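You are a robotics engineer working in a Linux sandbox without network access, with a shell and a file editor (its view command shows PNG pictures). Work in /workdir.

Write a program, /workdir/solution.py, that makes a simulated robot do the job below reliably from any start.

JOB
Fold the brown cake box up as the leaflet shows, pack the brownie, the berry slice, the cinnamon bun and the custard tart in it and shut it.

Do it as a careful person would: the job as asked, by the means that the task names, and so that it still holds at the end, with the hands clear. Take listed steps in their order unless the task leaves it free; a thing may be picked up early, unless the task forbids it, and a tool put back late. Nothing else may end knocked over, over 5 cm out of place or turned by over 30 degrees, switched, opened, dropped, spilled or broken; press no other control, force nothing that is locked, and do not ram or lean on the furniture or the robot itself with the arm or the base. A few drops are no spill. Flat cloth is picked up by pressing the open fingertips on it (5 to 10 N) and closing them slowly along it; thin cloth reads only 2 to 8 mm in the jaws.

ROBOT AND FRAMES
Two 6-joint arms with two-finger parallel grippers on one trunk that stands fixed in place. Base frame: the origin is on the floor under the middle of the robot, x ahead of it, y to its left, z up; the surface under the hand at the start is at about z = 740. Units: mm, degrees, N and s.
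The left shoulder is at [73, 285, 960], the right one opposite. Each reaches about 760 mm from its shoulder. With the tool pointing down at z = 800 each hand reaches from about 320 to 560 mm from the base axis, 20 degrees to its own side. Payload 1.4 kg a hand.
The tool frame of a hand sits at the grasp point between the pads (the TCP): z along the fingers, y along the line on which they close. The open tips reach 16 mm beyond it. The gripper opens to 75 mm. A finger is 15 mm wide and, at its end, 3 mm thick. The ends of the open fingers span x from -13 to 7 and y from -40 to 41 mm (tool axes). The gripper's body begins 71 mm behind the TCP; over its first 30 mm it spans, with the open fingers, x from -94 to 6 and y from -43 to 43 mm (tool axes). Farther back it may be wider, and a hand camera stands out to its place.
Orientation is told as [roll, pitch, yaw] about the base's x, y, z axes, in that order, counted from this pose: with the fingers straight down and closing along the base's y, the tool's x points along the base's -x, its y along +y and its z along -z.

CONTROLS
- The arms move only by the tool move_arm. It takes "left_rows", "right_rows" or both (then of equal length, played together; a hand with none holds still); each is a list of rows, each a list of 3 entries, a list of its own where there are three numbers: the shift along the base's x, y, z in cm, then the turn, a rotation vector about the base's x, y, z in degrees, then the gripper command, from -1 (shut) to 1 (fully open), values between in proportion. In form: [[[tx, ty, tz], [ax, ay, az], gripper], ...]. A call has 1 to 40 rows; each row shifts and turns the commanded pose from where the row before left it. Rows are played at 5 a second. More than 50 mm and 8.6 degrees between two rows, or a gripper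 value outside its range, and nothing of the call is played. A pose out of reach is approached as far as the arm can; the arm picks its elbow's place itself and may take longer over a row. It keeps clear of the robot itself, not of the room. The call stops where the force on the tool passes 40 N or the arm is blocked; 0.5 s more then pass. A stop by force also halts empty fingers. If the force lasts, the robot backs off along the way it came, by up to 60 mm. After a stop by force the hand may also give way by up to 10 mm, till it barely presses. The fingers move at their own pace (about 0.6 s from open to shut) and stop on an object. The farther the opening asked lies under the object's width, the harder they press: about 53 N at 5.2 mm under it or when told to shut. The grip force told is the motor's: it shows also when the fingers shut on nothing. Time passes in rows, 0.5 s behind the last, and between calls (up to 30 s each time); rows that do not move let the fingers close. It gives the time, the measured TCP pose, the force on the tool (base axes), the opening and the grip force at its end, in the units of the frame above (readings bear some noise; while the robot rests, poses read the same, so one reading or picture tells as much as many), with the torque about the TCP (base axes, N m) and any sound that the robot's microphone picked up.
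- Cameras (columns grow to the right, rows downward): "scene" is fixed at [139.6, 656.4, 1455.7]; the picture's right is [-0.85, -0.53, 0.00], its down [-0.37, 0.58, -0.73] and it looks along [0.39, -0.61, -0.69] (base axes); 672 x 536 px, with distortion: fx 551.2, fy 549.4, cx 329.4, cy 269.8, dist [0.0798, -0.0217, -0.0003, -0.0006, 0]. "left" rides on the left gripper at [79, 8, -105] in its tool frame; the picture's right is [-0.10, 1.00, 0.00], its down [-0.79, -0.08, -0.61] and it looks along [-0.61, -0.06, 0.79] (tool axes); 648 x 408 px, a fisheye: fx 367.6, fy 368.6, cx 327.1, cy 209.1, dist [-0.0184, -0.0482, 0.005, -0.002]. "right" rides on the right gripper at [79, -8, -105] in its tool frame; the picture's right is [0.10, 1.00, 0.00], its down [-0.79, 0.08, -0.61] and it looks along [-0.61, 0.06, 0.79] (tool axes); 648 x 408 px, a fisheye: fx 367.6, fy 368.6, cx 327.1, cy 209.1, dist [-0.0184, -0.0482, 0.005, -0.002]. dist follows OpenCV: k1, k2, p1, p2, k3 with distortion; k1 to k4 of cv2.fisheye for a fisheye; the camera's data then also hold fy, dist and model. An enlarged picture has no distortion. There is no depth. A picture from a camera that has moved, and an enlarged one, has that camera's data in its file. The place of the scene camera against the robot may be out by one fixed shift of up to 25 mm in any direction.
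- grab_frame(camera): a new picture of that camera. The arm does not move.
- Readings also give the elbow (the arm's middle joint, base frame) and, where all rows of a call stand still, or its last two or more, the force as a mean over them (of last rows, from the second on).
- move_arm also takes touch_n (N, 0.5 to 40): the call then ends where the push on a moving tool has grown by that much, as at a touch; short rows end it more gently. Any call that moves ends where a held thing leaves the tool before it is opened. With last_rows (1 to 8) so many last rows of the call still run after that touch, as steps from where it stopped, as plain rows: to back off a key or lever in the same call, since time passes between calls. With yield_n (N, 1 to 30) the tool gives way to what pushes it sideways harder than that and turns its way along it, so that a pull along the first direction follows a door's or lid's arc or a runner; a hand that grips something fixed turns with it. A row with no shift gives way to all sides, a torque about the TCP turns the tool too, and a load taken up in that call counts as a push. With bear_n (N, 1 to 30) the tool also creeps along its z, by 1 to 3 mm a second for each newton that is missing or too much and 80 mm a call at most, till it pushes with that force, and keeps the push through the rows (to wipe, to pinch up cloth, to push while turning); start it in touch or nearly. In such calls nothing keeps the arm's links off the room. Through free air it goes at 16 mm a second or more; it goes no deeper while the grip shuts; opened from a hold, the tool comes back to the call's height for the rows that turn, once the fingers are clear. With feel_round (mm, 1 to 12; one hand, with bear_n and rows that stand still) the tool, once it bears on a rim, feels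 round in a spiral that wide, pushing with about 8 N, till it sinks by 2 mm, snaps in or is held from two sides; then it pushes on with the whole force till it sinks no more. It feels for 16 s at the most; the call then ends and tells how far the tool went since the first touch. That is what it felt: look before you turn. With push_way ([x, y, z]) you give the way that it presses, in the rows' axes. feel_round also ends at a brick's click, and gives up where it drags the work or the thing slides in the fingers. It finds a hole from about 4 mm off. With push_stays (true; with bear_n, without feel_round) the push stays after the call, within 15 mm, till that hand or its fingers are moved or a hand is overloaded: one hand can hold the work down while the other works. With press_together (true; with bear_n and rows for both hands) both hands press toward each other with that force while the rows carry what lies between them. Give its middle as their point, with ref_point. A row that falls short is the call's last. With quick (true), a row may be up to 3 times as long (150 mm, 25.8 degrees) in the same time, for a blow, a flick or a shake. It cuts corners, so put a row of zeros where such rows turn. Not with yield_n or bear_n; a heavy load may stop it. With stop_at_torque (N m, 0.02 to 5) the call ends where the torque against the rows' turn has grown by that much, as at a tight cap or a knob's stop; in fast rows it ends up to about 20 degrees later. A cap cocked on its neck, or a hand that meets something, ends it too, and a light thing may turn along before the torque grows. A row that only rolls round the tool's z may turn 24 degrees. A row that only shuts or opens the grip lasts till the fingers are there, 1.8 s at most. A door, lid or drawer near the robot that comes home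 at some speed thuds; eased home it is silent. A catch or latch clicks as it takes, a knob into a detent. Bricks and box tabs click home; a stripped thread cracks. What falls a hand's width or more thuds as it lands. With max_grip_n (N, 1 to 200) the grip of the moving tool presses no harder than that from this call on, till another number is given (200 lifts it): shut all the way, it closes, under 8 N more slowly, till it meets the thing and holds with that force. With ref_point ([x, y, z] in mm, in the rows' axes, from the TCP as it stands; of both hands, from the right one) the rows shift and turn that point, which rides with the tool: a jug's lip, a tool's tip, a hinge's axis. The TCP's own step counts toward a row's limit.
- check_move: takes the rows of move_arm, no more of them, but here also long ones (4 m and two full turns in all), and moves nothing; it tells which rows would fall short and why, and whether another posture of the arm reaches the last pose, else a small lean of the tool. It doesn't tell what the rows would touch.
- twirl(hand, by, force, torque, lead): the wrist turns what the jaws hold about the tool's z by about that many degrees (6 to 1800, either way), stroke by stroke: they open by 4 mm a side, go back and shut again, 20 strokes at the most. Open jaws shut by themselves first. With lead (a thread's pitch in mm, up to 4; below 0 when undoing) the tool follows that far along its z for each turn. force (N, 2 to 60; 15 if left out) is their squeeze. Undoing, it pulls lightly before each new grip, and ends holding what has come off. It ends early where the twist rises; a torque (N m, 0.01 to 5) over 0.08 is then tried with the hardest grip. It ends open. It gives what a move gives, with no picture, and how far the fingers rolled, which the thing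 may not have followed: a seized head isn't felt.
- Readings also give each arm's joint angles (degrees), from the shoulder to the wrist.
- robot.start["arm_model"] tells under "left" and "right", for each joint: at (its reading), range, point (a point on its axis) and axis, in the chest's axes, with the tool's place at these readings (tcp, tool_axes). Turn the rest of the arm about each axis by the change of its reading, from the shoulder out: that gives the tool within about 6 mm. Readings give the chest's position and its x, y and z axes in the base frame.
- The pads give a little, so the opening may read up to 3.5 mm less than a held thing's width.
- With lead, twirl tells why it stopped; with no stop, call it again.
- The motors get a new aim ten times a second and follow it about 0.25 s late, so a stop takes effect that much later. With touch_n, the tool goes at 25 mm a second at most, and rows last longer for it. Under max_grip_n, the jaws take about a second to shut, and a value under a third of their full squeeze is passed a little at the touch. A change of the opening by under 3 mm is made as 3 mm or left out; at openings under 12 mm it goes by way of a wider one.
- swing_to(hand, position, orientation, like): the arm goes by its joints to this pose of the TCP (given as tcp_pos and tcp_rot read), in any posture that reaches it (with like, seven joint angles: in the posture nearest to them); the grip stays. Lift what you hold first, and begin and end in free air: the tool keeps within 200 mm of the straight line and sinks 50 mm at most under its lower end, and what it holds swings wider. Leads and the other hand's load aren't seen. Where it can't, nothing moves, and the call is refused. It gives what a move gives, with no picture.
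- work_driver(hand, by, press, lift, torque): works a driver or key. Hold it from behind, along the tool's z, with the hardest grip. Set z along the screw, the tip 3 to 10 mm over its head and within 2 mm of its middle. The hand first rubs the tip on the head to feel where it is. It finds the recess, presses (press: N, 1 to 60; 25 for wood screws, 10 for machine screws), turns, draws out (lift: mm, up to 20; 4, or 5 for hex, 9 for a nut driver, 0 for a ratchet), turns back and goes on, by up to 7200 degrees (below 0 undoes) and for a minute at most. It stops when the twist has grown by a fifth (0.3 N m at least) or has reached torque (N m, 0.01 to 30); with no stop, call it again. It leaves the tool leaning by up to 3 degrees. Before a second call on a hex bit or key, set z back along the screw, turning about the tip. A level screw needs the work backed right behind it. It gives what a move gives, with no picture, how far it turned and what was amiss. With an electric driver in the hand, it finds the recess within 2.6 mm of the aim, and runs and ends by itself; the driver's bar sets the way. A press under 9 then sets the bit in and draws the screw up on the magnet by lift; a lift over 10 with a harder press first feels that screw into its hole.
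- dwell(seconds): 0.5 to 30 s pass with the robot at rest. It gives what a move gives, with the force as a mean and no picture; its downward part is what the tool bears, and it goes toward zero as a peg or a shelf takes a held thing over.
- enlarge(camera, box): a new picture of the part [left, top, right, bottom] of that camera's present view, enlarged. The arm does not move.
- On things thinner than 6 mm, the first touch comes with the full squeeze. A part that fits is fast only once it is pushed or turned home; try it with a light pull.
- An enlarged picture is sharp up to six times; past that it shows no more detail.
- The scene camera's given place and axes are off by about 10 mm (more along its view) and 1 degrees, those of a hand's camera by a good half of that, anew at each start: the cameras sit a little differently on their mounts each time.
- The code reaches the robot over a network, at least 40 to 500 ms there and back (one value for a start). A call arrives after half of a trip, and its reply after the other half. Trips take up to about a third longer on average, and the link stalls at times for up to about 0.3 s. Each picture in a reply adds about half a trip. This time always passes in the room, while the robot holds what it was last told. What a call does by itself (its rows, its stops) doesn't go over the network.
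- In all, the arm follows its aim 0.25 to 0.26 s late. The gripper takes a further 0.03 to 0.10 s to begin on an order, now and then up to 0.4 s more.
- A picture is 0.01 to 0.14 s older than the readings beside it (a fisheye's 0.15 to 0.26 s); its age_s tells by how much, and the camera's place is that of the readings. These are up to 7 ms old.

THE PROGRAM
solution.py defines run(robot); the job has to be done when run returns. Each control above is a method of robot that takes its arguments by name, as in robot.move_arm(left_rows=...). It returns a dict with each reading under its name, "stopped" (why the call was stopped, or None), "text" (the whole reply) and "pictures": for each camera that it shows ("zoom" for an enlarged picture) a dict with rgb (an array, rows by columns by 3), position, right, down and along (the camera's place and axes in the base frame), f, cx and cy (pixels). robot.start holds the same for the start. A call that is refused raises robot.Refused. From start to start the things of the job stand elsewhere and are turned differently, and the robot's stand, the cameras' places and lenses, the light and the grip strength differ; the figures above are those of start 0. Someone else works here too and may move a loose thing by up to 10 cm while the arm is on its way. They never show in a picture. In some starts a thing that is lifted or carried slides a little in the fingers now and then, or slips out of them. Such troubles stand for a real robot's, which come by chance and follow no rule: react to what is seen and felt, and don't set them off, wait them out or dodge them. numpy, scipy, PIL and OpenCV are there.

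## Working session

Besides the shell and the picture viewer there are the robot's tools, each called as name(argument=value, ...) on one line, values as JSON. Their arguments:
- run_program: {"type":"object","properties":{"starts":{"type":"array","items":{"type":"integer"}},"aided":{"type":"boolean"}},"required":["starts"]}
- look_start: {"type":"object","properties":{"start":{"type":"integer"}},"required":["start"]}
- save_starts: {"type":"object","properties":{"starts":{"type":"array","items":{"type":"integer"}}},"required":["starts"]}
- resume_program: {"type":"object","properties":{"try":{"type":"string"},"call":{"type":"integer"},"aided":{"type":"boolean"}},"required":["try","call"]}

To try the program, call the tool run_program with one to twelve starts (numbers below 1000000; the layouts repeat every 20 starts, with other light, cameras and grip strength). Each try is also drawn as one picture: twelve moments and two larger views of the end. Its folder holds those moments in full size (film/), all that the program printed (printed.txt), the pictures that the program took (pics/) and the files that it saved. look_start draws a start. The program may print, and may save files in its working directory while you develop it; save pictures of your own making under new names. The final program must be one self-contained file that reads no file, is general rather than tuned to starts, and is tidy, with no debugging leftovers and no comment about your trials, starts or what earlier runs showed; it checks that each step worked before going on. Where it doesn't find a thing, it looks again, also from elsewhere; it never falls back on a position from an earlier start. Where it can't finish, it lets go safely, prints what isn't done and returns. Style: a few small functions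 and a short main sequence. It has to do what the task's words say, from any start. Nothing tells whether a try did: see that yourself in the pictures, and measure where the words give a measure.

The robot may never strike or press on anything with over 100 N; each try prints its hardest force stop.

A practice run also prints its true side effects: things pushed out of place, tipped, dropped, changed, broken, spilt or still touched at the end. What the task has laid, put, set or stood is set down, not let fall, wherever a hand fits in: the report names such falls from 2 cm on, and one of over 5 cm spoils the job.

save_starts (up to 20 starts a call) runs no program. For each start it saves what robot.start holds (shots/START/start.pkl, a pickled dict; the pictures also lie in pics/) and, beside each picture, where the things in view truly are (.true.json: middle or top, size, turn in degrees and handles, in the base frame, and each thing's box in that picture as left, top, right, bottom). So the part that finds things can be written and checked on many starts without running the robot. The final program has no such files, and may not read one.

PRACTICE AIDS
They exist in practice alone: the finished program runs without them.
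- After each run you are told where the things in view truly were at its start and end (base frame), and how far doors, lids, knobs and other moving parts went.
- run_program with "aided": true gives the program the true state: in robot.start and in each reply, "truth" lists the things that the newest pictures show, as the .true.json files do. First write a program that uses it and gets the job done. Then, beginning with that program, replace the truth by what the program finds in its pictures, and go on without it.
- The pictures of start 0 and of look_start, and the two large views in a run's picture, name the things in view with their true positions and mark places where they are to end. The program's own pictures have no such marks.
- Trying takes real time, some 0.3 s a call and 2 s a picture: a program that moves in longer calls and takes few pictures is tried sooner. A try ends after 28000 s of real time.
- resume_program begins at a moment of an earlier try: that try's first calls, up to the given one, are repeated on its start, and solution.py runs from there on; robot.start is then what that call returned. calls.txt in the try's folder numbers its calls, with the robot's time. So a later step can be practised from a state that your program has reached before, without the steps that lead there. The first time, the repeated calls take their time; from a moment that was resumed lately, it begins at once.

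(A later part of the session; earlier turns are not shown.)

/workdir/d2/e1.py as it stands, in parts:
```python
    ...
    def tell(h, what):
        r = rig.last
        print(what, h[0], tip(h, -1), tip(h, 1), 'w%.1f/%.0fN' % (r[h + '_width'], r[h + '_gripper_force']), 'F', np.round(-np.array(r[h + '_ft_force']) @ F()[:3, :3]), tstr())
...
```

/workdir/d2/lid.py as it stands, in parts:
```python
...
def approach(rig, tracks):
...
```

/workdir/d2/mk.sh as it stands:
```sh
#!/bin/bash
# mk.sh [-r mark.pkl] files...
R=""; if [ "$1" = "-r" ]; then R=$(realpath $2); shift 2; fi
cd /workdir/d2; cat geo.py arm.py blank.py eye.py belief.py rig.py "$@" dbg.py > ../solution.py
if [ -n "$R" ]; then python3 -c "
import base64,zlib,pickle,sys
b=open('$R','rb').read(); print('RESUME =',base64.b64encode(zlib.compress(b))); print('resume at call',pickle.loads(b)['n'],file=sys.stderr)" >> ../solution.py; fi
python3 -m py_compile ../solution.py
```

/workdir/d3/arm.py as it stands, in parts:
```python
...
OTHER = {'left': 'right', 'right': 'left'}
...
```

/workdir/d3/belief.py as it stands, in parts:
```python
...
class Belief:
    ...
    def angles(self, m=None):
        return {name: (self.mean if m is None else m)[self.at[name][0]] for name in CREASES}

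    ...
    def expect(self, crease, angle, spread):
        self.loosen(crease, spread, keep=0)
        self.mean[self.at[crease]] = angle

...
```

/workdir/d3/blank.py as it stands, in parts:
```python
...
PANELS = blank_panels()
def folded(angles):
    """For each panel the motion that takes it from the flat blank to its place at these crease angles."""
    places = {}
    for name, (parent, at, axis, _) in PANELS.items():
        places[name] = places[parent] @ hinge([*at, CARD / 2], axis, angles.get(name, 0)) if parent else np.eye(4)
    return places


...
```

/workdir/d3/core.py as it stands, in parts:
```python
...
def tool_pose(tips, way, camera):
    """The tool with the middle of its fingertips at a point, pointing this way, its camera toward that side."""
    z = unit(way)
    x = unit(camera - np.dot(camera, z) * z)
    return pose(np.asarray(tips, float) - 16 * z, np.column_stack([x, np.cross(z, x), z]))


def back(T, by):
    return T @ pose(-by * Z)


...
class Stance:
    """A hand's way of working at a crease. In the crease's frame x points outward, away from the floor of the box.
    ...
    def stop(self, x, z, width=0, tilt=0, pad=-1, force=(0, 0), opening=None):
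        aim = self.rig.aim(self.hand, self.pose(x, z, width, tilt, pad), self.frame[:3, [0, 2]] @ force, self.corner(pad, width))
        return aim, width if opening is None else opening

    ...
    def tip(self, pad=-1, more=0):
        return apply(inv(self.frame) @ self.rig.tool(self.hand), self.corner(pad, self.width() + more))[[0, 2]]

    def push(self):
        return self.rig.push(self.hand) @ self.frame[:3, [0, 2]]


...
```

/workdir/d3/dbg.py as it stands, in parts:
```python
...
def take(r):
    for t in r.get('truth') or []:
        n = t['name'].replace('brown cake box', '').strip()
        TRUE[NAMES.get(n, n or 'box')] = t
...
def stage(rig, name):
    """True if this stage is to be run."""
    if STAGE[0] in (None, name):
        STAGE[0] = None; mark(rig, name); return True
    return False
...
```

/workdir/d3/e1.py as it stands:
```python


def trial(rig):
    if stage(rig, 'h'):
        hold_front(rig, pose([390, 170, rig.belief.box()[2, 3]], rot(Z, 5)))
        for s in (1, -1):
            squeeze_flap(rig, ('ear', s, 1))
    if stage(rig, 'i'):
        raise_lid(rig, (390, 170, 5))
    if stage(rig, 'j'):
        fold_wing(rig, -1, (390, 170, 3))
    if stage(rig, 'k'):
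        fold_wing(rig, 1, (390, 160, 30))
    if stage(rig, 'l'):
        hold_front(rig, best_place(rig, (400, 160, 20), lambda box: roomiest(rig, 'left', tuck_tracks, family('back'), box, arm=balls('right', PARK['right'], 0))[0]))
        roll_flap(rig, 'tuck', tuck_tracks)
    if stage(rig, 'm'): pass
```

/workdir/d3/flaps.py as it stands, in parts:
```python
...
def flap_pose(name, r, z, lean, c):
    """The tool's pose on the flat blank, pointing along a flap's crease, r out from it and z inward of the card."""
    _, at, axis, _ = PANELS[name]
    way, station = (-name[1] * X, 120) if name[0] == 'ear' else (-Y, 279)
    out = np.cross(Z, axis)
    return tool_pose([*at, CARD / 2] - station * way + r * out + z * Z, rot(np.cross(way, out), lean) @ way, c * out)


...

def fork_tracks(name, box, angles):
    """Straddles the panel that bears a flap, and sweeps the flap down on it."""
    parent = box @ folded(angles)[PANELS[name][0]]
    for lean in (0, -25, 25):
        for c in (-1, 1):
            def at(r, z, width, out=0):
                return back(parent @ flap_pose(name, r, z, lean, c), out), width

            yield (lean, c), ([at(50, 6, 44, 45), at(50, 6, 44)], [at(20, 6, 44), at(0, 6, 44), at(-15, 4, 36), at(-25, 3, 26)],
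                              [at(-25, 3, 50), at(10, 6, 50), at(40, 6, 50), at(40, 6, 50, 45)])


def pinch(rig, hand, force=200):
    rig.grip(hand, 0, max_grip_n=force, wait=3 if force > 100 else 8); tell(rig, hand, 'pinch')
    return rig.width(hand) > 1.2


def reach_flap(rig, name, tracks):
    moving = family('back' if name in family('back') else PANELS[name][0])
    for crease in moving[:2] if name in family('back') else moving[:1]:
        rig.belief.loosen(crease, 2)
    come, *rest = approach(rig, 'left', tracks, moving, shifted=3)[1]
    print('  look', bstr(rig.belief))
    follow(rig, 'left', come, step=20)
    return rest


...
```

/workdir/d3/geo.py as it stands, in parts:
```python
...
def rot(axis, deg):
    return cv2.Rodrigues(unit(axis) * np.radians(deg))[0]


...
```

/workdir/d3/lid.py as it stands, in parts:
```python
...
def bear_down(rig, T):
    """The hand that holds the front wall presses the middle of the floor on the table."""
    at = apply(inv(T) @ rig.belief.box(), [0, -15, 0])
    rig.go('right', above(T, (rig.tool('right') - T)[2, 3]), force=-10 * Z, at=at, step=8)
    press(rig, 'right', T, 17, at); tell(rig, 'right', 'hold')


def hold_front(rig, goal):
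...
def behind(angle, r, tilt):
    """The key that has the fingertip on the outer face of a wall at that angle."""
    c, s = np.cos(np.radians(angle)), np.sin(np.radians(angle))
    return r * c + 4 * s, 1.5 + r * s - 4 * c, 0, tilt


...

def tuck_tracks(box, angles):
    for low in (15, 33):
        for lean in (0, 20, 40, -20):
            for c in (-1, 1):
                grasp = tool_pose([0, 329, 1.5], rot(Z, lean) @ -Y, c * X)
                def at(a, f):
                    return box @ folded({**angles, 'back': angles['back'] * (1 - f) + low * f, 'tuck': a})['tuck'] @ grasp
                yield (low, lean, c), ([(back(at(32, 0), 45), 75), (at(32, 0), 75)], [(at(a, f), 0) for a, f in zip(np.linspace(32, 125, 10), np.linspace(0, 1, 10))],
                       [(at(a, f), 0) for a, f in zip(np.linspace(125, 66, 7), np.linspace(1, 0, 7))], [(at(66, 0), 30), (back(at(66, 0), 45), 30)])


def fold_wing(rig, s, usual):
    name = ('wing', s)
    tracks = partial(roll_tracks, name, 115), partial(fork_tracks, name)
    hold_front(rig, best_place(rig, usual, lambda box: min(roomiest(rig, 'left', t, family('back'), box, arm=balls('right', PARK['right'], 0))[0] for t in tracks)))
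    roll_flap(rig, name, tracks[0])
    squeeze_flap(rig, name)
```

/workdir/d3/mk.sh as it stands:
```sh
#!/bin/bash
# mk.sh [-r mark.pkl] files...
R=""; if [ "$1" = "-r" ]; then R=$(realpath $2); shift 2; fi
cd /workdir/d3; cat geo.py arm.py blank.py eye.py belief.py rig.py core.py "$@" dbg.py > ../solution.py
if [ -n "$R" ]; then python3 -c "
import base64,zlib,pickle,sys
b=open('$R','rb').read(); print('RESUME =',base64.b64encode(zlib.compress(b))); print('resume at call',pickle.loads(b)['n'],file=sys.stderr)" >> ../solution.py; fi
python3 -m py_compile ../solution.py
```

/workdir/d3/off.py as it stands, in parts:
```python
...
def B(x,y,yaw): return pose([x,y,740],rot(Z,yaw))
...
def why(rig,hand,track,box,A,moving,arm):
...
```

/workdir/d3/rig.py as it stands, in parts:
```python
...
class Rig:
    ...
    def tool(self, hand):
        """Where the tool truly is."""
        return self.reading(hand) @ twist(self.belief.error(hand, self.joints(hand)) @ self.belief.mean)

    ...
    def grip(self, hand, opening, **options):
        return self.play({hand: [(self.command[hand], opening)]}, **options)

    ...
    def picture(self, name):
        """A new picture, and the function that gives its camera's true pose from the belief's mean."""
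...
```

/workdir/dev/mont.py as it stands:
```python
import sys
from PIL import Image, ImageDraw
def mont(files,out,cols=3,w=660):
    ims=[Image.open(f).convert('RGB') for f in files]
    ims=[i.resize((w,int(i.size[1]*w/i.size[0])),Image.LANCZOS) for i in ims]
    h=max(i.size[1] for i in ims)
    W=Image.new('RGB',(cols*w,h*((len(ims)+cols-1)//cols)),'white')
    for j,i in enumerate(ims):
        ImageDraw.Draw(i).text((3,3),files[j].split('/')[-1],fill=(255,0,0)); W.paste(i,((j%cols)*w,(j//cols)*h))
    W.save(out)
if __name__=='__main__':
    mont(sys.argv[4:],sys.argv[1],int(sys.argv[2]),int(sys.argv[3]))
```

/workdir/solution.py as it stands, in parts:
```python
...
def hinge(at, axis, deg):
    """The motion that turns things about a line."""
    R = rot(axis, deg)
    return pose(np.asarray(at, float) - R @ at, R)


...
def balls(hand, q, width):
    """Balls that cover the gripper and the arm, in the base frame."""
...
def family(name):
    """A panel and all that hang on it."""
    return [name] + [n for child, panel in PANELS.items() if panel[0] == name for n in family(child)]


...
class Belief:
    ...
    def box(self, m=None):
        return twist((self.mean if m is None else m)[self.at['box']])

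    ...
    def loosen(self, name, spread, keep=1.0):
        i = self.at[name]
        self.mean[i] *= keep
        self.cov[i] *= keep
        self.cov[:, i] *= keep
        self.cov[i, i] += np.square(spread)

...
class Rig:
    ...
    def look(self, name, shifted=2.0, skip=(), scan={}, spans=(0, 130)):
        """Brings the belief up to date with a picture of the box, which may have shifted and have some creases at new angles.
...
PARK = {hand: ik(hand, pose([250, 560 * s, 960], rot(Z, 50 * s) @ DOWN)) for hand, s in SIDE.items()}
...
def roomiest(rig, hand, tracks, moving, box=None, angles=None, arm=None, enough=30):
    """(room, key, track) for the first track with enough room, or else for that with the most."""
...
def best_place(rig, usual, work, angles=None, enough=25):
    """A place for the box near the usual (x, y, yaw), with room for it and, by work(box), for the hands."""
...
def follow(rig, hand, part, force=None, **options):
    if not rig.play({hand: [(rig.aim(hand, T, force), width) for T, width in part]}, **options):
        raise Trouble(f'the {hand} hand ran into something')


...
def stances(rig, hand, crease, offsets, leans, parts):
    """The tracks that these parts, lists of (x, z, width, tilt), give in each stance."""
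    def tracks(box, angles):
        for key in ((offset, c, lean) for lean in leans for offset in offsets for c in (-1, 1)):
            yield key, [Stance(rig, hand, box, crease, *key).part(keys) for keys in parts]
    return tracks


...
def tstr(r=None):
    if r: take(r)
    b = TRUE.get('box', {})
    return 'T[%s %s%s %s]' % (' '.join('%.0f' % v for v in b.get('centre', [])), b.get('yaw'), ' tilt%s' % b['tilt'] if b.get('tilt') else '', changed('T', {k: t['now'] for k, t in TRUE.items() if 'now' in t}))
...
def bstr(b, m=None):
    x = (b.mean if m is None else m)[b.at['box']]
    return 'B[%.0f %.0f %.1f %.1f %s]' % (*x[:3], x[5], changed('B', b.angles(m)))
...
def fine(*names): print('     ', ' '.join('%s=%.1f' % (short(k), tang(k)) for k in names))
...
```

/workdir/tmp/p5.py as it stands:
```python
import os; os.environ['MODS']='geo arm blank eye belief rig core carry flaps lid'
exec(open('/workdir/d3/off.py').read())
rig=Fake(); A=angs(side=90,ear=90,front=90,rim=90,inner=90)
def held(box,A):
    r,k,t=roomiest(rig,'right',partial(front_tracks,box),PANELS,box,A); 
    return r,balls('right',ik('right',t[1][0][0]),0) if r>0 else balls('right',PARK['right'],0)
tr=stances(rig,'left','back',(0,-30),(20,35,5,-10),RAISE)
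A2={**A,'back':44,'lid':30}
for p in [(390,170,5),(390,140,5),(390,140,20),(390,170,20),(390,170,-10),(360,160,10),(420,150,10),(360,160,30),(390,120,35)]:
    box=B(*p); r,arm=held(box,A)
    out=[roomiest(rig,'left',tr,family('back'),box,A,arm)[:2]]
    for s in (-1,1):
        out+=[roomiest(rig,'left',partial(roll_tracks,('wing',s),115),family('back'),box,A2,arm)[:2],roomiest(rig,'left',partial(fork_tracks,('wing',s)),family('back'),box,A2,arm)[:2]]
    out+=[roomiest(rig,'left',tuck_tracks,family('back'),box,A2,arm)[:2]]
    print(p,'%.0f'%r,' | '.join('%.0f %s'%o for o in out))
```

```bash
cd /workdir; sed -i 's/(-Y, 279)/(-Y, 282)/' d3/flaps.py; sed -i 's/(390, 170, 3))/(390, 170, -8))/; s/(390, 160, 30))/(390, 130, 30))/; s/(400, 160, 20)/(400, 180, 0)/' d3/e1.py; d3/mk.sh -r runs/061_start30/mark_i.pkl carry.py flaps.py lid.py e1.py; sed -i "s/^def trial(rig):/def trial(rig):\n    rig.grasp = inv(rig.belief.box()) @ rig.tool('right')/" solution.py
```

```text
resume at call 355
```

resume_program(try="runs/061_start30", call=355, aided=true)

```text
start 30: the program ran to its end; ended at 692 s after 38 calls; force stops 2, the hardest at 48 N; side effects: cake box front is still touched; cake box inner is still touched; picture: runs/062_start30/film.png
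truly, at the start (base frame, mm): brown cake box middle [368.0, 164.0, 741.0], turned 2.0 degrees; brownie middle [612.0, -214.0, 759.0], turned -116.0 degrees; brown cake box inside top [368.0, 166.0, 743.0], turned 2.0 degrees; berry slice middle [570.0, -293.0, 759.0], turned -122.0 degrees; cinnamon bun middle [529.0, -170.0, 761.0], turned -99.0 degrees; custard tart middle [488.0, -248.0, 759.0], turned -119.0 degrees; brown cake box front wall middle [372.0, 47.0, 741.0], turned to -0.0 degrees (shut 90.0, open 0.0); brown cake box left front ear middle [260.0, 43.0, 741.0], turned to -0.0 degrees (shut 90.0, open 0.0); brown cake box wall top middle [373.0, 18.0, 741.0], turned to -0.0 degrees (shut 90.0, open 0.0); brown cake box left side middle [256.0, 160.0, 741.0], turned to 0.0 degrees (shut 90.0, open 0.0); brown cake box inner wall middle [374.0, -10.0, 741.0], turned to -0.0 degrees (shut 90.0, open 0.0); brown cake box right front ear middle [484.0, 51.0, 741.0], turned to -0.0 degrees (shut 90.0, open 0.0); brown cake box right side middle [480.0, 168.0, 741.0], turned to 0.0 degrees (shut 90.0, open 0.0); brown cake box back wall middle [364.0, 282.0, 741.0], turned to -0.0 degrees (shut 90.0, open 0.0); brown cake box left back ear middle [252.0, 277.0, 741.0], turned to 0.0 degrees (shut 90.0, open 0.0); brown cake box right back ear middle [476.0, 285.0, 741.0], turned to 0.0 degrees (shut 90.0, open 0.0)
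truly, at the end (base frame, mm): brown cake box middle [452.0, 172.0, 743.0], turned 3.0 degrees; brownie middle [612.0, -214.0, 759.0], turned -116.0 degrees; berry slice middle [570.0, -293.0, 759.0], turned -122.0 degrees; cinnamon bun middle [529.0, -170.0, 761.0], turned -99.0 degrees; custard tart middle [488.0, -248.0, 759.0], turned -119.0 degrees; brown cake box inner wall middle [456.0, 88.0, 770.0], turned to 91.7 degrees (shut 90.0, open 0.0); brown cake box front wall middle [456.0, 81.0, 770.0], turned to 90.5 degrees (shut 90.0, open 0.0); brown cake box wall top middle [456.0, 86.0, 795.0], turned to 88.9 degrees (shut 90.0, open 0.0); brown cake box left front ear middle [399.0, 82.0, 769.0], turned to 89.9 degrees (shut 90.0, open 0.0); brown cake box left side middle [366.0, 169.0, 769.0], turned to 91.5 degrees (shut 90.0, open 0.0); brown cake box right side middle [538.0, 177.0, 769.0], turned to 90.0 degrees (shut 90.0, open 0.0); brown cake box left back ear middle [391.0, 255.0, 766.0], turned to 96.1 degrees (shut 90.0, open 0.0); brown cake box left lid wing middle [340.0, 400.0, 749.0], turned to 0.4 degrees (shut 90.0, open 0.0); brown cake box right back ear middle [506.0, 261.0, 767.0], turned to 95.4 degrees (shut 90.0, open 0.0); brown cake box back wall middle [447.0, 289.0, 741.0], turned to 0.9 degrees (shut 90.0, open 0.0); brown cake box lid flap middle [437.0, 500.0, 772.0], turned to 45.7 degrees (shut 90.0, open 0.0)
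truly, parts that move: brown cake box front wall turns from 90 (shut) to 0 (open) degrees: -0 at the start, -0 to 90.6 on the way, 90.5 at the end; brown cake box left front ear turns from 90 (shut) to 0 (open) degrees: -0 at the start, -0 to 89.9 on the way, 89.9 at the end; brown cake box wall top turns from 90 (shut) to 0 (open) degrees: -0 at the start, -0 to 92.7 on the way, 88.9 at the end; brown cake box left side turns from 90 (shut) to 0 (open) degrees: 0 at the start, 0 to 91.5 on the way, 91.5 at the end; brown cake box inner wall turns from 90 (shut) to 0 (open) degrees: -0 at the start, -0 to 98.1 on the way, 91.7 at the end; brown cake box right front ear turns from 90 (shut) to 0 (open) degrees: -0 at the start, -0 to 90 on the way, 90 at the end; brown cake box right side turns from 90 (shut) to 0 (open) degrees: 0 at the start, 0 to 90.1 on the way, 90 at the end; brown cake box back wall turns from 90 (shut) to 0 (open) degrees: -0 at the start, -0.8 to 4.4 on the way, 0.9 at the end
== mark i call 355 596s T[402 173 742 5.0 inner=97 front=90 rim=83 ear--=90 ear+-=90 ear-+=97 side-=92 side+=90 ear++=96]
  place room 36 [390. 170.   5.]
  hold [  3. -92.  17.] w8.5/55 F [  1.  -2. -16.] T[403 174 741 5.0 ]
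  plan left tracks room 36 (0, 1, 20)
  tilt [  5. -92.  18.] w8.5/55 F [  3.   0. -13.] T[406 172 759 5.0 tilt11 ]
  under [  6. 343.   8.] w0.0/42 F [ 1.  1. -0.] T[406 172 759 5.0 tilt11 ]
  under [ 19. 278.   7.] w0.0/42 F [ -0. -20.  -4.] T[420 126 742 4.0 lid=18]
  ! 615 ['stopped in row 6: the force at 48 N']
  under [ 32. 231.   4.] w0.0/0 F [ 1. -7. -6.] T[426 99 743 3.0 tilt1 tuck=69 lid=11]
  ! 616 ['stopped in row 6: the force at 40 N']
  under [ 40. 223.   4.] w0.0/0 F [-1. -6. -5.] T[429 90 744 2.0 tilt1 inner=95 rim=86 tuck=73]
  hold [  12. -174.   26.] w15.6/55 F [ -4.   4. -14.] T[429 90 747 2.0 tilt3 inner=90 rim=91]
  sweep [ 35. 165.   3.] w0.0/0 F [ -1. -24.  -5.] T[427 42 754 1.0 tilt8 tuck=70]
  sweep [ 36. 158.  14.] w0.0/0 F [  0. -28.  -6.] T[426 36 755 1.0 tilt9 lid=14]
  sweep [ 40. 157.  25.] w0.0/0 F [ -1. -28.  -8.] T[426 32 756 0.0 tilt9 tuck=76 lid=18]
  sweep [ 41. 154.  31.] w0.0/0 F [ -1. -31. -10.] T[427 28 757 0.0 tilt10 tuck=83 lid=20]
  sweep [ 43. 146.  30.] w0.0/0 F [  0. -34. -11.] T[427 19 759 0.0 tilt11 tuck=88]
  left [  0. 209. 108.] w0.0/0 F [ 0. -0.  2.] T[423 86 746 3.0 tilt3 tuck=46 lid=23]
True False B[414 83 737.5 3.0 front=89 rim=91 inner=90 back=4 lid=23 side-=92 ear--=90 ear-+=97 side+=90 ear+-=90 ear++=96]
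      back=-0.0 lid=23.1 tuck=46.3
== mark j call 378 631s T[423 87 746 3.0 tilt3 ]
  place room 13 [410. 220.   8.]
  hold [  14. -147.   18.] w12.2/55 F [ -3.   1. -14.] T[453 173 744 3.0 tilt1 inner=92 rim=88]
  plan left roll_tracks room 26 (0, -35, 1)
  look B[410 220 737.5 8.0 ]
  pinch [-114.  263.   73.] w0.0/42 F [-1. -1.  1.] T[452 172 743 3.0 tilt1 ]
  rolled False B[410 220 737.5 8.0 ] T[452 172 743 3.0 tilt1 ]
  plan left fork_tracks room 13 (-25, -1)
  plan left fork_tracks room -106 (-25, -1)
CRASH Trouble('the left hand has no room to work') [('fold_wing', 1029), ('squeeze_flap', 945), ('reach_flap', 926), ('approach', 770)] T[452 172 743 3.0 tilt1 ]
```

```bash
cd /workdir/d3
python3 - <<'E'
s=open('lid.py').read()
a=s.index("RAISE = "); b=s.index("def tuck_tracks")
s=s[:a]+'''LIFT_LID = [[(305, 80, 0, -35), (300, 9, 0, -35)], [(252, 9, 0, -35)],
            [(x, z, 0, -35) for x, z in ((236, 18), (222, 65), (191, 110), (150, 146), (108, 167), (65, 176), (15, 176), (-35, 165))], [(40, 175, 0, -35), (130, 170, 0, -35), (220, 130, 0, -40)]]
LIFT_BACK = [[(220, 90, 0, -45), (150, 30, 0, -50)], [(36, 24, 0, -50)],
             [behind(a, 38, tilt) for a, tilt in ((45, -50), (60, -45), (75, -38), (90, -32))] + [(-12, 38, 0, -30)], [(60, 50, 0, -35), (120, 110, 0, -35)]]


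def lift(rig, parts, usual):
    belief = rig.belief
    tracks = stances(rig, 'left', 'back', (0, -30), (20, 35, 5, -10), parts)
    hold_front(rig, best_place(rig, usual, lambda box: roomiest(rig, 'left', tracks, family('back'), box, arm=balls('right', PARK['right'], 0))[0]))
    come, under, sweep, leave = approach(rig, 'left', tracks, family('back'))[1]
    follow(rig, 'left', come, step=20)
    follow(rig, 'right', [(belief.box() @ hinge([0, -93, 0], X, a) @ rig.grasp, 0) for a in (0, 6, 12)], -4 * Z, turn=3); tell(rig, 'right', 'tilt')
    follow(rig, 'left', under, step=12); tell(rig, 'left', 'under')
    follow(rig, 'right', [(belief.box() @ rig.grasp, 0)], -8 * Z, turn=3)
    bear_down(rig, belief.box() @ rig.grasp)
    for k in (sweep[:2], sweep[2:4], sweep[4:]):
        follow(rig, 'left', k, step=12); tell(rig, 'left', 'sweep')
    follow(rig, 'left', leave, step=20)
    belief.loosen('tuck', 2)
    print(rig.look('scene', scan={'back': range(0, 61, 10), 'lid': range(0, 61, 10)}), rig.look('left', shifted=0), bstr(belief), tstr()); fine('back', 'lid', 'tuck')


def raise_lid(rig, usual):
    lift(rig, LIFT_LID, usual)
    lift(rig, LIFT_BACK, usual)


'''+s[b:]
open('lid.py','w').write(s)
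E
cd ..; d3/mk.sh -r runs/061_start30/mark_i.pkl carry.py flaps.py lid.py e1.py; sed -i "s/^def trial(rig):/def trial(rig):\n    rig.grasp = inv(rig.belief.box()) @ rig.tool('right')/" solution.py
```

```text
resume at call 355
```

resume_program(try="runs/061_start30", call=355, aided=true)

```text
start 30: the program ran to its end; ended at 786 s after 83 calls; force stops 0; side effects: cake box front is still touched; cake box inner is still touched; picture: runs/063_start30/film.png
truly, at the start (base frame, mm): brown cake box middle [368.0, 164.0, 741.0], turned 2.0 degrees; brownie middle [612.0, -214.0, 759.0], turned -116.0 degrees; brown cake box inside top [368.0, 166.0, 743.0], turned 2.0 degrees; berry slice middle [570.0, -293.0, 759.0], turned -122.0 degrees; cinnamon bun middle [529.0, -170.0, 761.0], turned -99.0 degrees; custard tart middle [488.0, -248.0, 759.0], turned -119.0 degrees; brown cake box front wall middle [372.0, 47.0, 741.0], turned to -0.0 degrees (shut 90.0, open 0.0); brown cake box left front ear middle [260.0, 43.0, 741.0], turned to -0.0 degrees (shut 90.0, open 0.0); brown cake box wall top middle [373.0, 18.0, 741.0], turned to -0.0 degrees (shut 90.0, open 0.0); brown cake box left side middle [256.0, 160.0, 741.0], turned to 0.0 degrees (shut 90.0, open 0.0); brown cake box inner wall middle [374.0, -10.0, 741.0], turned to -0.0 degrees (shut 90.0, open 0.0); brown cake box right front ear middle [484.0, 51.0, 741.0], turned to -0.0 degrees (shut 90.0, open 0.0); brown cake box right side middle [480.0, 168.0, 741.0], turned to 0.0 degrees (shut 90.0, open 0.0); brown cake box back wall middle [364.0, 282.0, 741.0], turned to -0.0 degrees (shut 90.0, open 0.0); brown cake box left back ear middle [252.0, 277.0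, 741.0], turned to 0.0 degrees (shut 90.0, open 0.0); brown cake box right back ear middle [476.0, 285.0, 741.0], turned to 0.0 degrees (shut 90.0, open 0.0)
truly, at the end (base frame, mm): brown cake box middle [361.0, 161.0, 741.0], turned 24.0 degrees; brownie middle [612.0, -214.0, 759.0], turned -116.0 degrees; brown cake box inside top [361.0, 163.0, 743.0], turned 24.0 degrees; berry slice middle [570.0, -293.0, 759.0], turned -122.0 degrees; cinnamon bun middle [529.0, -170.0, 761.0], turned -99.0 degrees; custard tart middle [488.0, -248.0, 759.0], turned -119.0 degrees; brown cake box inner wall middle [396.0, 83.0, 768.0], turned to 96.2 degrees (shut 90.0, open 0.0); brown cake box front wall middle [399.0, 77.0, 767.0], turned to 90.4 degrees (shut 90.0, open 0.0); brown cake box wall top middle [397.0, 81.0, 793.0], turned to 84.4 degrees (shut 90.0, open 0.0); brown cake box left front ear middle [346.0, 57.0, 766.0], turned to 89.9 degrees (shut 90.0, open 0.0); brown cake box right front ear middle [450.0, 104.0, 767.0], turned to 89.9 degrees (shut 90.0, open 0.0); brown cake box left side middle [283.0, 126.0, 767.0], turned to 91.4 degrees (shut 90.0, open 0.0); brown cake box right side middle [441.0, 196.0, 767.0], turned to 89.9 degrees (shut 90.0, open 0.0); brown cake box left back ear middle [274.0, 215.0, 766.0], turned to 96.4 degrees (shut 90.0, open 0.0); brown cake box right back ear middle [380.0, 263.0, 767.0], turned to 95.6 degrees (shut 90.0, open 0.0); brown cake box back wall middle [315.0, 266.0, 753.0], turned to 27.0 degrees (shut 90.0, open 0.0)
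truly, parts that move: brown cake box front wall turns from 90 (shut) to 0 (open) degrees: -0 at the start, -0 to 90.5 on the way, 90.4 at the end; brown cake box left front ear turns from 90 (shut) to 0 (open) degrees: -0 at the start, -0 to 89.9 on the way, 89.9 at the end; brown cake box wall top turns from 90 (shut) to 0 (open) degrees: -0 at the start, -0 to 84.4 on the way, 84.4 at the end; brown cake box left side turns from 90 (shut) to 0 (open) degrees: 0 at the start, 0 to 91.5 on the way, 91.4 at the end; brown cake box inner wall turns from 90 (shut) to 0 (open) degrees: -0 at the start, -0 to 97.2 on the way, 96.2 at the end; brown cake box right front ear turns from 90 (shut) to 0 (open) degrees: -0 at the start, -0 to 89.9 on the way, 89.9 at the end; brown cake box right side turns from 90 (shut) to 0 (open) degrees: 0 at the start, 0 to 90 on the way, 89.9 at the end; brown cake box back wall turns from 90 (shut) to 0 (open) degrees: -0 at the start, -1.9 to 84.9 on the way, 27 at the end
 -1. -11.] T[383 172 759 4.0 tilt11 ]
  under [  6. 129.  25.] w0.0/41 F [ 0. -1.  1.] T[383 172 759 4.0 tilt11 lid=56]
  hold [  7. -87.  14.] w8.7/55 F [ -1.  -1. -18.] T[387 178 746 3.0 tilt3 back=24 lid=48]
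  sweep [ 10. 122.  28.] w0.0/42 F [-2. -5.  2.] T[387 175 744 3.0 tilt2 back=43]
  sweep [  9. 105.  37.] w0.0/42 F [-2. -4.  1.] T[387 173 743 3.0 tilt1 back=71]
  sweep [ 9. 93. 34.] w0.0/41 F [-0. -6. -0.] T[387 169 741 3.0 back=85 lid=32]
True True B[377 165 737.1 3.3 back=35 lid=47] T[387 169 741 3.0 back=33 tuck=1 lid=50]
      back=32.6 lid=49.7 tuck=0.6
== mark j call 391 659s T[387 169 741 3.0 ]
  place room 24 [390. 170. -16.]
  hold [  8. -89.  17.] w8.7/55 F [ -1.  -3. -13.] T[410 170 742 -16.0 ]
  plan left roll_tracks room 31 (-15, -20, 1)
  look B[403 166 737.3 -16.2 ]
  pinch [-114.  149.  168.] w2.1/56 F [ 1. -1. -1.] T[410 170 741 -16.0 wing-=11]
  most [-72. 169. 156.] w2.1/55 F [ 3.  1. -0.] T[410 170 741 -16.0 wing-=112 tuck=-19]
  rolled False B[401 166 737.3 -15.5 wing-=68] T[410 170 741 -16.0 wing-=57 tuck=-6]
  plan left fork_tracks room 46 (-25, 1)
  look B[404 166 737.3 -15.9 back=31 wing-=61]
  fork [-70. 152. 164.] w26.9/5 F [5. 0. 0.] T[417 165 741 -20.0 wing-=103 tuck=-3 lid=56]
  pinch [-69. 159. 163.] w2.5/28 F [ 2. -2. -1.] T[417 165 741 -20.0 wing-=172]
  squeezed False B[404 166 737.3 -15.9 ] T[416 165 741 -19.0 wing-=93 lid=52]
== mark k call 412 702s T[416 165 741 -19.0 ]
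  place room 24 [390. 130.  30.]
  hold [  9. -92.  16.] w8.7/55 F [ -0.  -0. -14.] T[409 142 741 29.0 back=26]
  plan left roll_tracks room 33 (0, 0, -1)
  look B[401 138 737.3 29.1 back=29]
  pinch [113. 163. 165.] w2.1/55 F [-0. -0. -1.] T[409 142 741 29.0 lid=48 wing+=11]
  most [ 68. 142. 169.] w2.1/55 F [-2.  1. -1.] T[408 142 741 29.0 lid=51 wing+=113]
  rolled True B[400 139 737.3 29.5 wing+=58] T[408 142 741 29.0 wing+=58]
  plan left fork_tracks room 43 (0, -1)
  look B[400 139 737.3 30.0 ]
  fork [ 74. 166. 162.] w26.0/0 F [-5. -0. -1.] T[402 140 741 33.0 wing+=92]
  pinch [ 72. 166. 162.] w0.0/7 F [-4.  1. -1.] T[402 140 741 33.0 ]
  squeezed True B[394 137 737.3 33.5 wing+=61] T[401 140 741 33.0 wing+=58]
== mark l call 433 748s T[401 140 741 33.0 ]
  place room -109 [340. 155.  24.]
  hold [  7. -95.  14.] w8.7/54 F [ -3.  -2. -18.] T[361 161 741 24.0 ]
  plan left tuck_tracks room -122 (15, 40, 1)
CRASH Trouble('the left hand has no room to work') [('roll_flap', 933), ('reach_flap', 926), ('approach', 770)] T[361 161 741 24.0 ]
```

```bash
cd /workdir
ls runs/063_start30/*.jpg | sed 's/.*\///' | tr '\n' ' '; python3 dev/mont.py tmp/a.png 3 520 $(ls runs/063_start30/v0*_left.jpg | tail -11)
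```

```text
v003_scene.jpg v005_left.jpg v015_scene.jpg v016_left.jpg v021_scene.jpg v023_left.jpg v034_scene.jpg v035_left.jpg v039_scene.jpg v041_left.jpg v048_left.jpg v050_left.jpg v056_left.jpg v057_left.jpg v061_scene.jpg v062_scene.jpg v064_left.jpg v071_left.jpg v073_left.jpg v079_left.jpg v084_scene.jpg 
```

View /workdir/tmp/a.png

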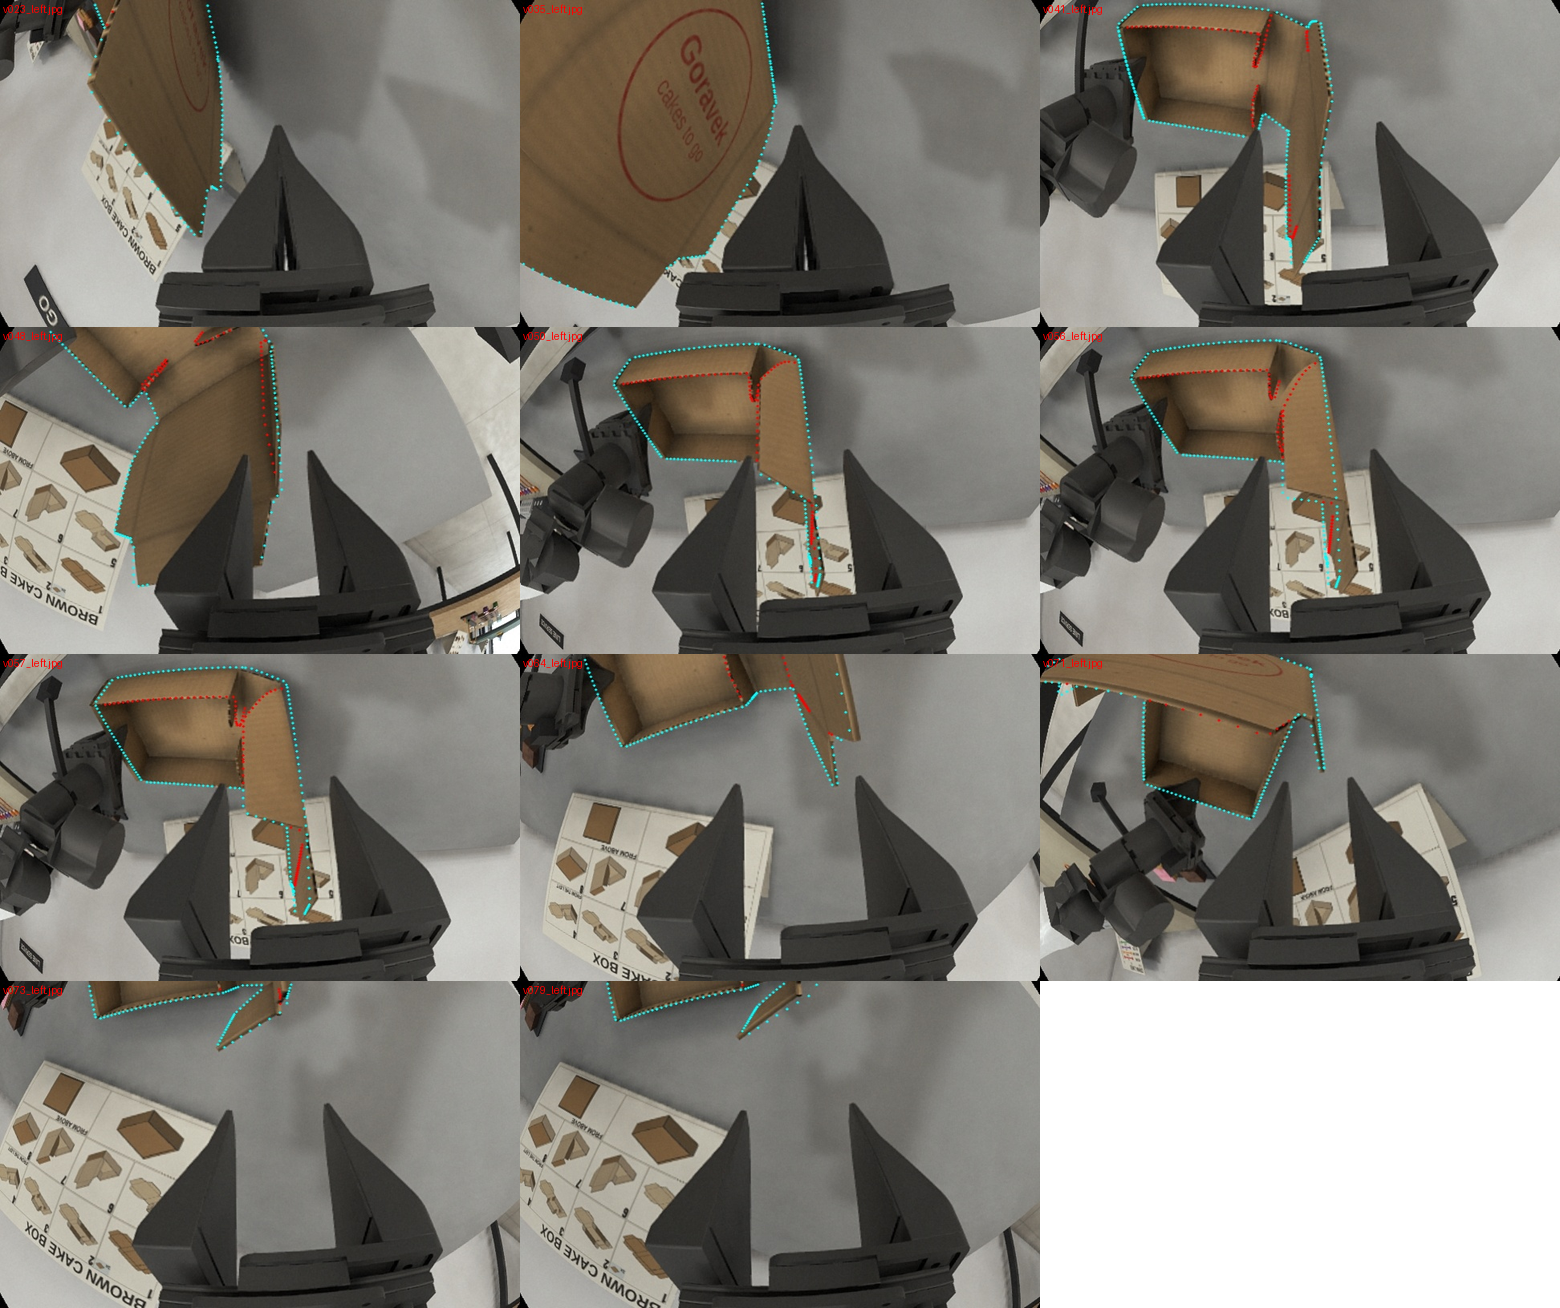

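```bash
cd /workdir/d3; python3 - <<'E'
s=open('flaps.py').read()
a=s.index("def fork_tracks"); b=s.index("def pinch")
s=s[:a]+'''def fork_tracks(name, box, angles):
    """Straddles the panel that bears a flap, and sweeps the flap down on it, with some mm more for the arms' give."""
    parent, give = box @ folded(angles)[PANELS[name][0]], 20 if name[0] == 'wing' else 6
    for lean in (0, -25, 25):
        for c in (-1, 1):
            def at(r, z, out=0):
                return back(parent @ flap_pose(name, r + 12 + 6 * c, z / 2 - 5, lean, c), out), z + 10

            sweep = [at(34 * np.cos(a) - give * f, 34 * np.sin(a)) for a, f in zip(np.radians([70, 90, 115, 140]), (0.3, 0.65, 0.85, 1))]
            yield (lean, c), ([at(0, 40, 75), at(38, 34, 45), at(38, 30)], sweep, [at(-40, 44), at(0, 48), at(25, 48), at(25, 48, 45), at(0, 40, 75)])


'''+s[b:]
a=s.index("def reach_flap")
s=s[:a]+'''def near(rig, crease, by):
    return rig.belief.angles()[crease] + np.linspace(-by, by, 7)


def lid_scan(rig, name):
    """What a look has to find anew, while this flap is worked on."""
    if name not in family('lid'):
        rig.belief.loosen(PANELS[name][0], 2)
        return {}
    for crease in ('back', 'tuck'):
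        rig.belief.loosen(crease, 4)
    return {'lid': near(rig, 'lid', 9)}


def reach_flap(rig, name, tracks):
    moving = family('back' if name in family('back') else PANELS[name][0])
    come, *rest = approach(rig, 'left', tracks, moving, shifted=3, scan=lid_scan(rig, name))[1]
    print('  look', bstr(rig.belief))
    follow(rig, 'left', come, step=20)
    return rest


def roll_flap(rig, name, tracks, force=0):
    turn, unturn, go = reach_flap(rig, name, tracks)
    if pinch(rig, 'left'):
        follow(rig, 'left', turn, -force * Z, step=12, turn=6); tell(rig, 'left', 'most')
        follow(rig, 'left', unturn, step=12)
    else:
        go = [(turn[0][0], 56), (back(turn[0][0], 50), 56)]
    rig.grip('left', go[0][1], wait=2)
    follow(rig, 'left', go, step=20)
    print('  rolled', rig.look('left', shifted=4, scan={**lid_scan(rig, name), name: range(0, 110, 7)}), bstr(rig.belief), tstr())


def squeeze_flap(rig, name):
    sweep, go = reach_flap(rig, name, partial(fork_tracks, name))
    follow(rig, 'left', sweep, step=8); tell(rig, 'left', 'fork')
    pinch(rig, 'left', 30)
    rig.grip('left', 50, max_grip_n=200, wait=2)
    follow(rig, 'left', go, step=15)
    print('  squeezed', rig.look('left', shifted=4, scan={**lid_scan(rig, name), name: range(50, 115, 6)}), bstr(rig.belief), tstr())
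'''
open('flaps.py','w').write(s)
s=open('lid.py').read()
a=s.index("def tuck_tracks"); b=s.index("def fold_wing")
s=s[:a]+'''def tuck_tracks(box, angles):
    for low in (38, 28):
        for lean in (40, 20):
            for c in (-1, 1):
                def at(a, f):
                    lowered = {'back': angles['back'] * (1 - f) + 3 * f, 'lid': angles['lid'] * (1 - f) + low * f, 'tuck': a}
                    return box @ folded({**angles, **lowered})['tuck'] @ tool_pose([0, 329, 1.5], rot(Z, lean) @ -Y, c * X)

                yield (low, lean, c), ([(back(at(15, 0), 70), 70), (at(15, 0), 70)], [(at(a, f), 0) for a, f in zip(np.linspace(15, 118, 10), np.linspace(0, 1, 10))],
                                       [(at(a, f), 0) for a, f in zip(np.linspace(118, 62, 7), np.linspace(1, 0.2, 7))], [(at(62, 0.2), 40), (back(at(62, 0.2), 70), 40)])


'''+s[b:]
open('lid.py','w').write(s)
E
cat > shut.py <<'E'


def let_go(rig, hand, opening=45):
    rig.grip(hand, opening, max_grip_n=200, wait=2)
    follow(rig, hand, [(back(rig.tool(hand), 75), opening)], step=20)
    rig.busy.discard(hand)


SHUT_LEFT = [[(190, 100, 75, -50, 1), (135, 32, 75, -50, 1)], [(30, 32, 75, -50, 1), (3, 40, 75, -50, 1), (-6, 40, 75, -28, 1), (3, 40, 75, -10, 1)]]
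SHUT_RIGHT = [[(45, 95, 0, -30), (25, 30, 0, -50), (3, 25, 0, -50)], [(45, 95, 0, -30), (-20, 72, 0, -20), (-30, 56, 0, -10)]]


def shut(rig, usual):
    belief = rig.belief
    left, right = stances(rig, 'left', 'back', (0,), (20, 35, 5, -10), SHUT_LEFT), stances(rig, 'right', 'front', (0,), (20, 35, 5), SHUT_RIGHT)
    hold_front(rig, best_place(rig, usual, lambda box: min(roomiest(rig, hand, t, family('back'), box, arm=balls(OTHER[hand], PARK[OTHER[hand]], 0))[0] for hand, t in (('left', left), ('right', right)))))
    let_go(rig, 'right')
    key, (come, _) = approach(rig, 'right', right, PANELS)
    follow(rig, 'right', come, step=20)
    rig.busy.add('right')
    r = Stance(rig, 'right', belief.box(), 'front', *key)
    key, (come, _) = approach(rig, 'left', left, family('back'))
    h = Stance(rig, 'left', belief.box(), 'back', *key)
    follow(rig, 'left', come, step=20)
    r.go(r.stop(3, 25, 0, -50, force=(-2, 0)))
    for k in ((60, 32, 75, -50, 1), (30, 32, 75, -50, 1, (-2, 0)), (12, 37, 75, -50, 1, (-4, 0)), (-2, 40, 75, -48, 1, (-6, 0)), (-2, 40, 75, -38, 1, (-6, 0)), (-2, 40, 75, -28, 1, (-6, 0))):
        h.go(h.stop(*k), step=8, turn=3); rig.picture('scene'); take(rig.last); print(h.tip(1), h.push(), tstr())
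    h.go(h.stop(3, 40, 75, -28, 1), step=4)
    r.go(r.stop(30, 30, 0, -50), r.stop(60, 70, 0, -40), r.stop(45, 130, 0, -25), step=15)
    belief.expect('back', 87, 3); belief.loosen('tuck', 3)
    print(rig.look('right', shifted=6, scan={'lid': range(55, 90, 4), 'tuck': range(35, 80, 8)}), bstr(belief), tstr())
    rig.r, rig.h = [(s.frame, s.c, s.lean) for s in (r, h)]
E
cat > e1.py <<'E'


def trial(rig):
    if stage(rig, 'j'):
        fold_wing(rig, -1, (390, 170, -12))
    if stage(rig, 'k'):
        fold_wing(rig, 1, (390, 130, 30))
    if stage(rig, 'l'):
        hold_front(rig, best_place(rig, (400, 170, 0), lambda box: roomiest(rig, 'left', tuck_tracks, family('back'), box, arm=balls('right', PARK['right'], 0))[0]))
        roll_flap(rig, 'tuck', tuck_tracks)
    if stage(rig, 'm'):
        shut(rig, (390, 130, 10))
    if stage(rig, 'n'): pass
E
cat > ../tmp/p6.py <<'E'
exec(open('/workdir/tmp/p5.py').read().replace("flaps lid","flaps lid shut").replace("RAISE","LIFT_BACK").split("for p in")[0])
A2={**A,'back':28,'lid':49,('wing',1):93,('wing',-1):93}
left, right = stances(rig, 'left', 'back', (0,), (20, 35, 5, -10), SHUT_LEFT), stances(rig, 'right', 'front', (0,), (20, 35, 5), SHUT_RIGHT)
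for p in [(390,170,5),(390,170,-12),(420,170,-12),(420,200,0),(390,130,10),(390,100,10),(360,130,0),(390,130,25),(390,130,-10)]:
    box=B(*p); r,arm=held(box,A)
    o=[roomiest(rig,'left',tuck_tracks,family('back'),box,A2,arm),roomiest(rig,'left',left,family('back'),box,A2,arm)]
    o3=roomiest(rig,'right',right,PANELS,box,A2,balls('left',PARK['left'],0))
    print(p,'%.0f'%r,' | '.join('%.0f %s %s'%(*x[:2],why(rig,'left',x[2],box,A2,family('back'),arm)) for x in o),'| R %.0f'%o3[0],o3[1],why(rig,'right',o3[2],box,A2,PANELS,balls('left',PARK['left'],0)))
E
python3 ../tmp/p6.py
```

```text
(390, 170, 5) 28 38 (38, 40, -1)  | 8 (0, 1, 20) arm 8@1.3 | R 3 (0, -1, 35) card 3@0.2
(390, 170, -12) 28 38 (38, 40, -1)  | 8 (0, 1, 35) arm 8@1.3 | R 3 (0, -1, 35) card 3@0.2
(420, 170, -12) 28 38 (38, 40, -1)  | 8 (0, 1, 35) arm 8@1.3 | R 3 (0, -1, 35) card 3@0.2
(420, 200, 0) 28 38 (38, 40, -1)  | 11 (0, 1, 20) arm 11@1.3 j4 11@0.0 | R 3 (0, -1, 35) card 3@0.2
(390, 130, 10) 28 31 (38, 40, -1)  | 11 (0, 1, 5) arm 11@1.3 | R 3 (0, -1, 35) card 3@0.2
(390, 100, 10) 28 31 (38, 40, -1)  | 11 (0, 1, -10) arm 11@1.3 j4 12@0.0 | R 3 (0, -1, 35) card 3@0.2
(360, 130, 0) 28 38 (38, 40, -1)  | 11 (0, 1, 5) arm 11@1.3 j4 12@0.0 | R 3 (0, -1, 35) card 3@0.2
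(390, 130, 25) 28 10 (28, 40, -1) body 10@1.9 j4 12@3.1 arm 28@3.1 | 11 (0, 1, -10) arm 11@1.3 body 22@0.1 | R 3 (0, -1, 35) card 3@0.2
(390, 130, -10) 28 38 (38, 40, -1)  | 11 (0, 1, 20) arm 11@1.3 j4 21@0.0 | R 3 (0, -1, 35) card 3@0.2
```

```bash
cd /workdir; d3/mk.sh -r runs/063_start30/mark_j.pkl carry.py flaps.py lid.py shut.py e1.py
```

```text
resume at call 391
```

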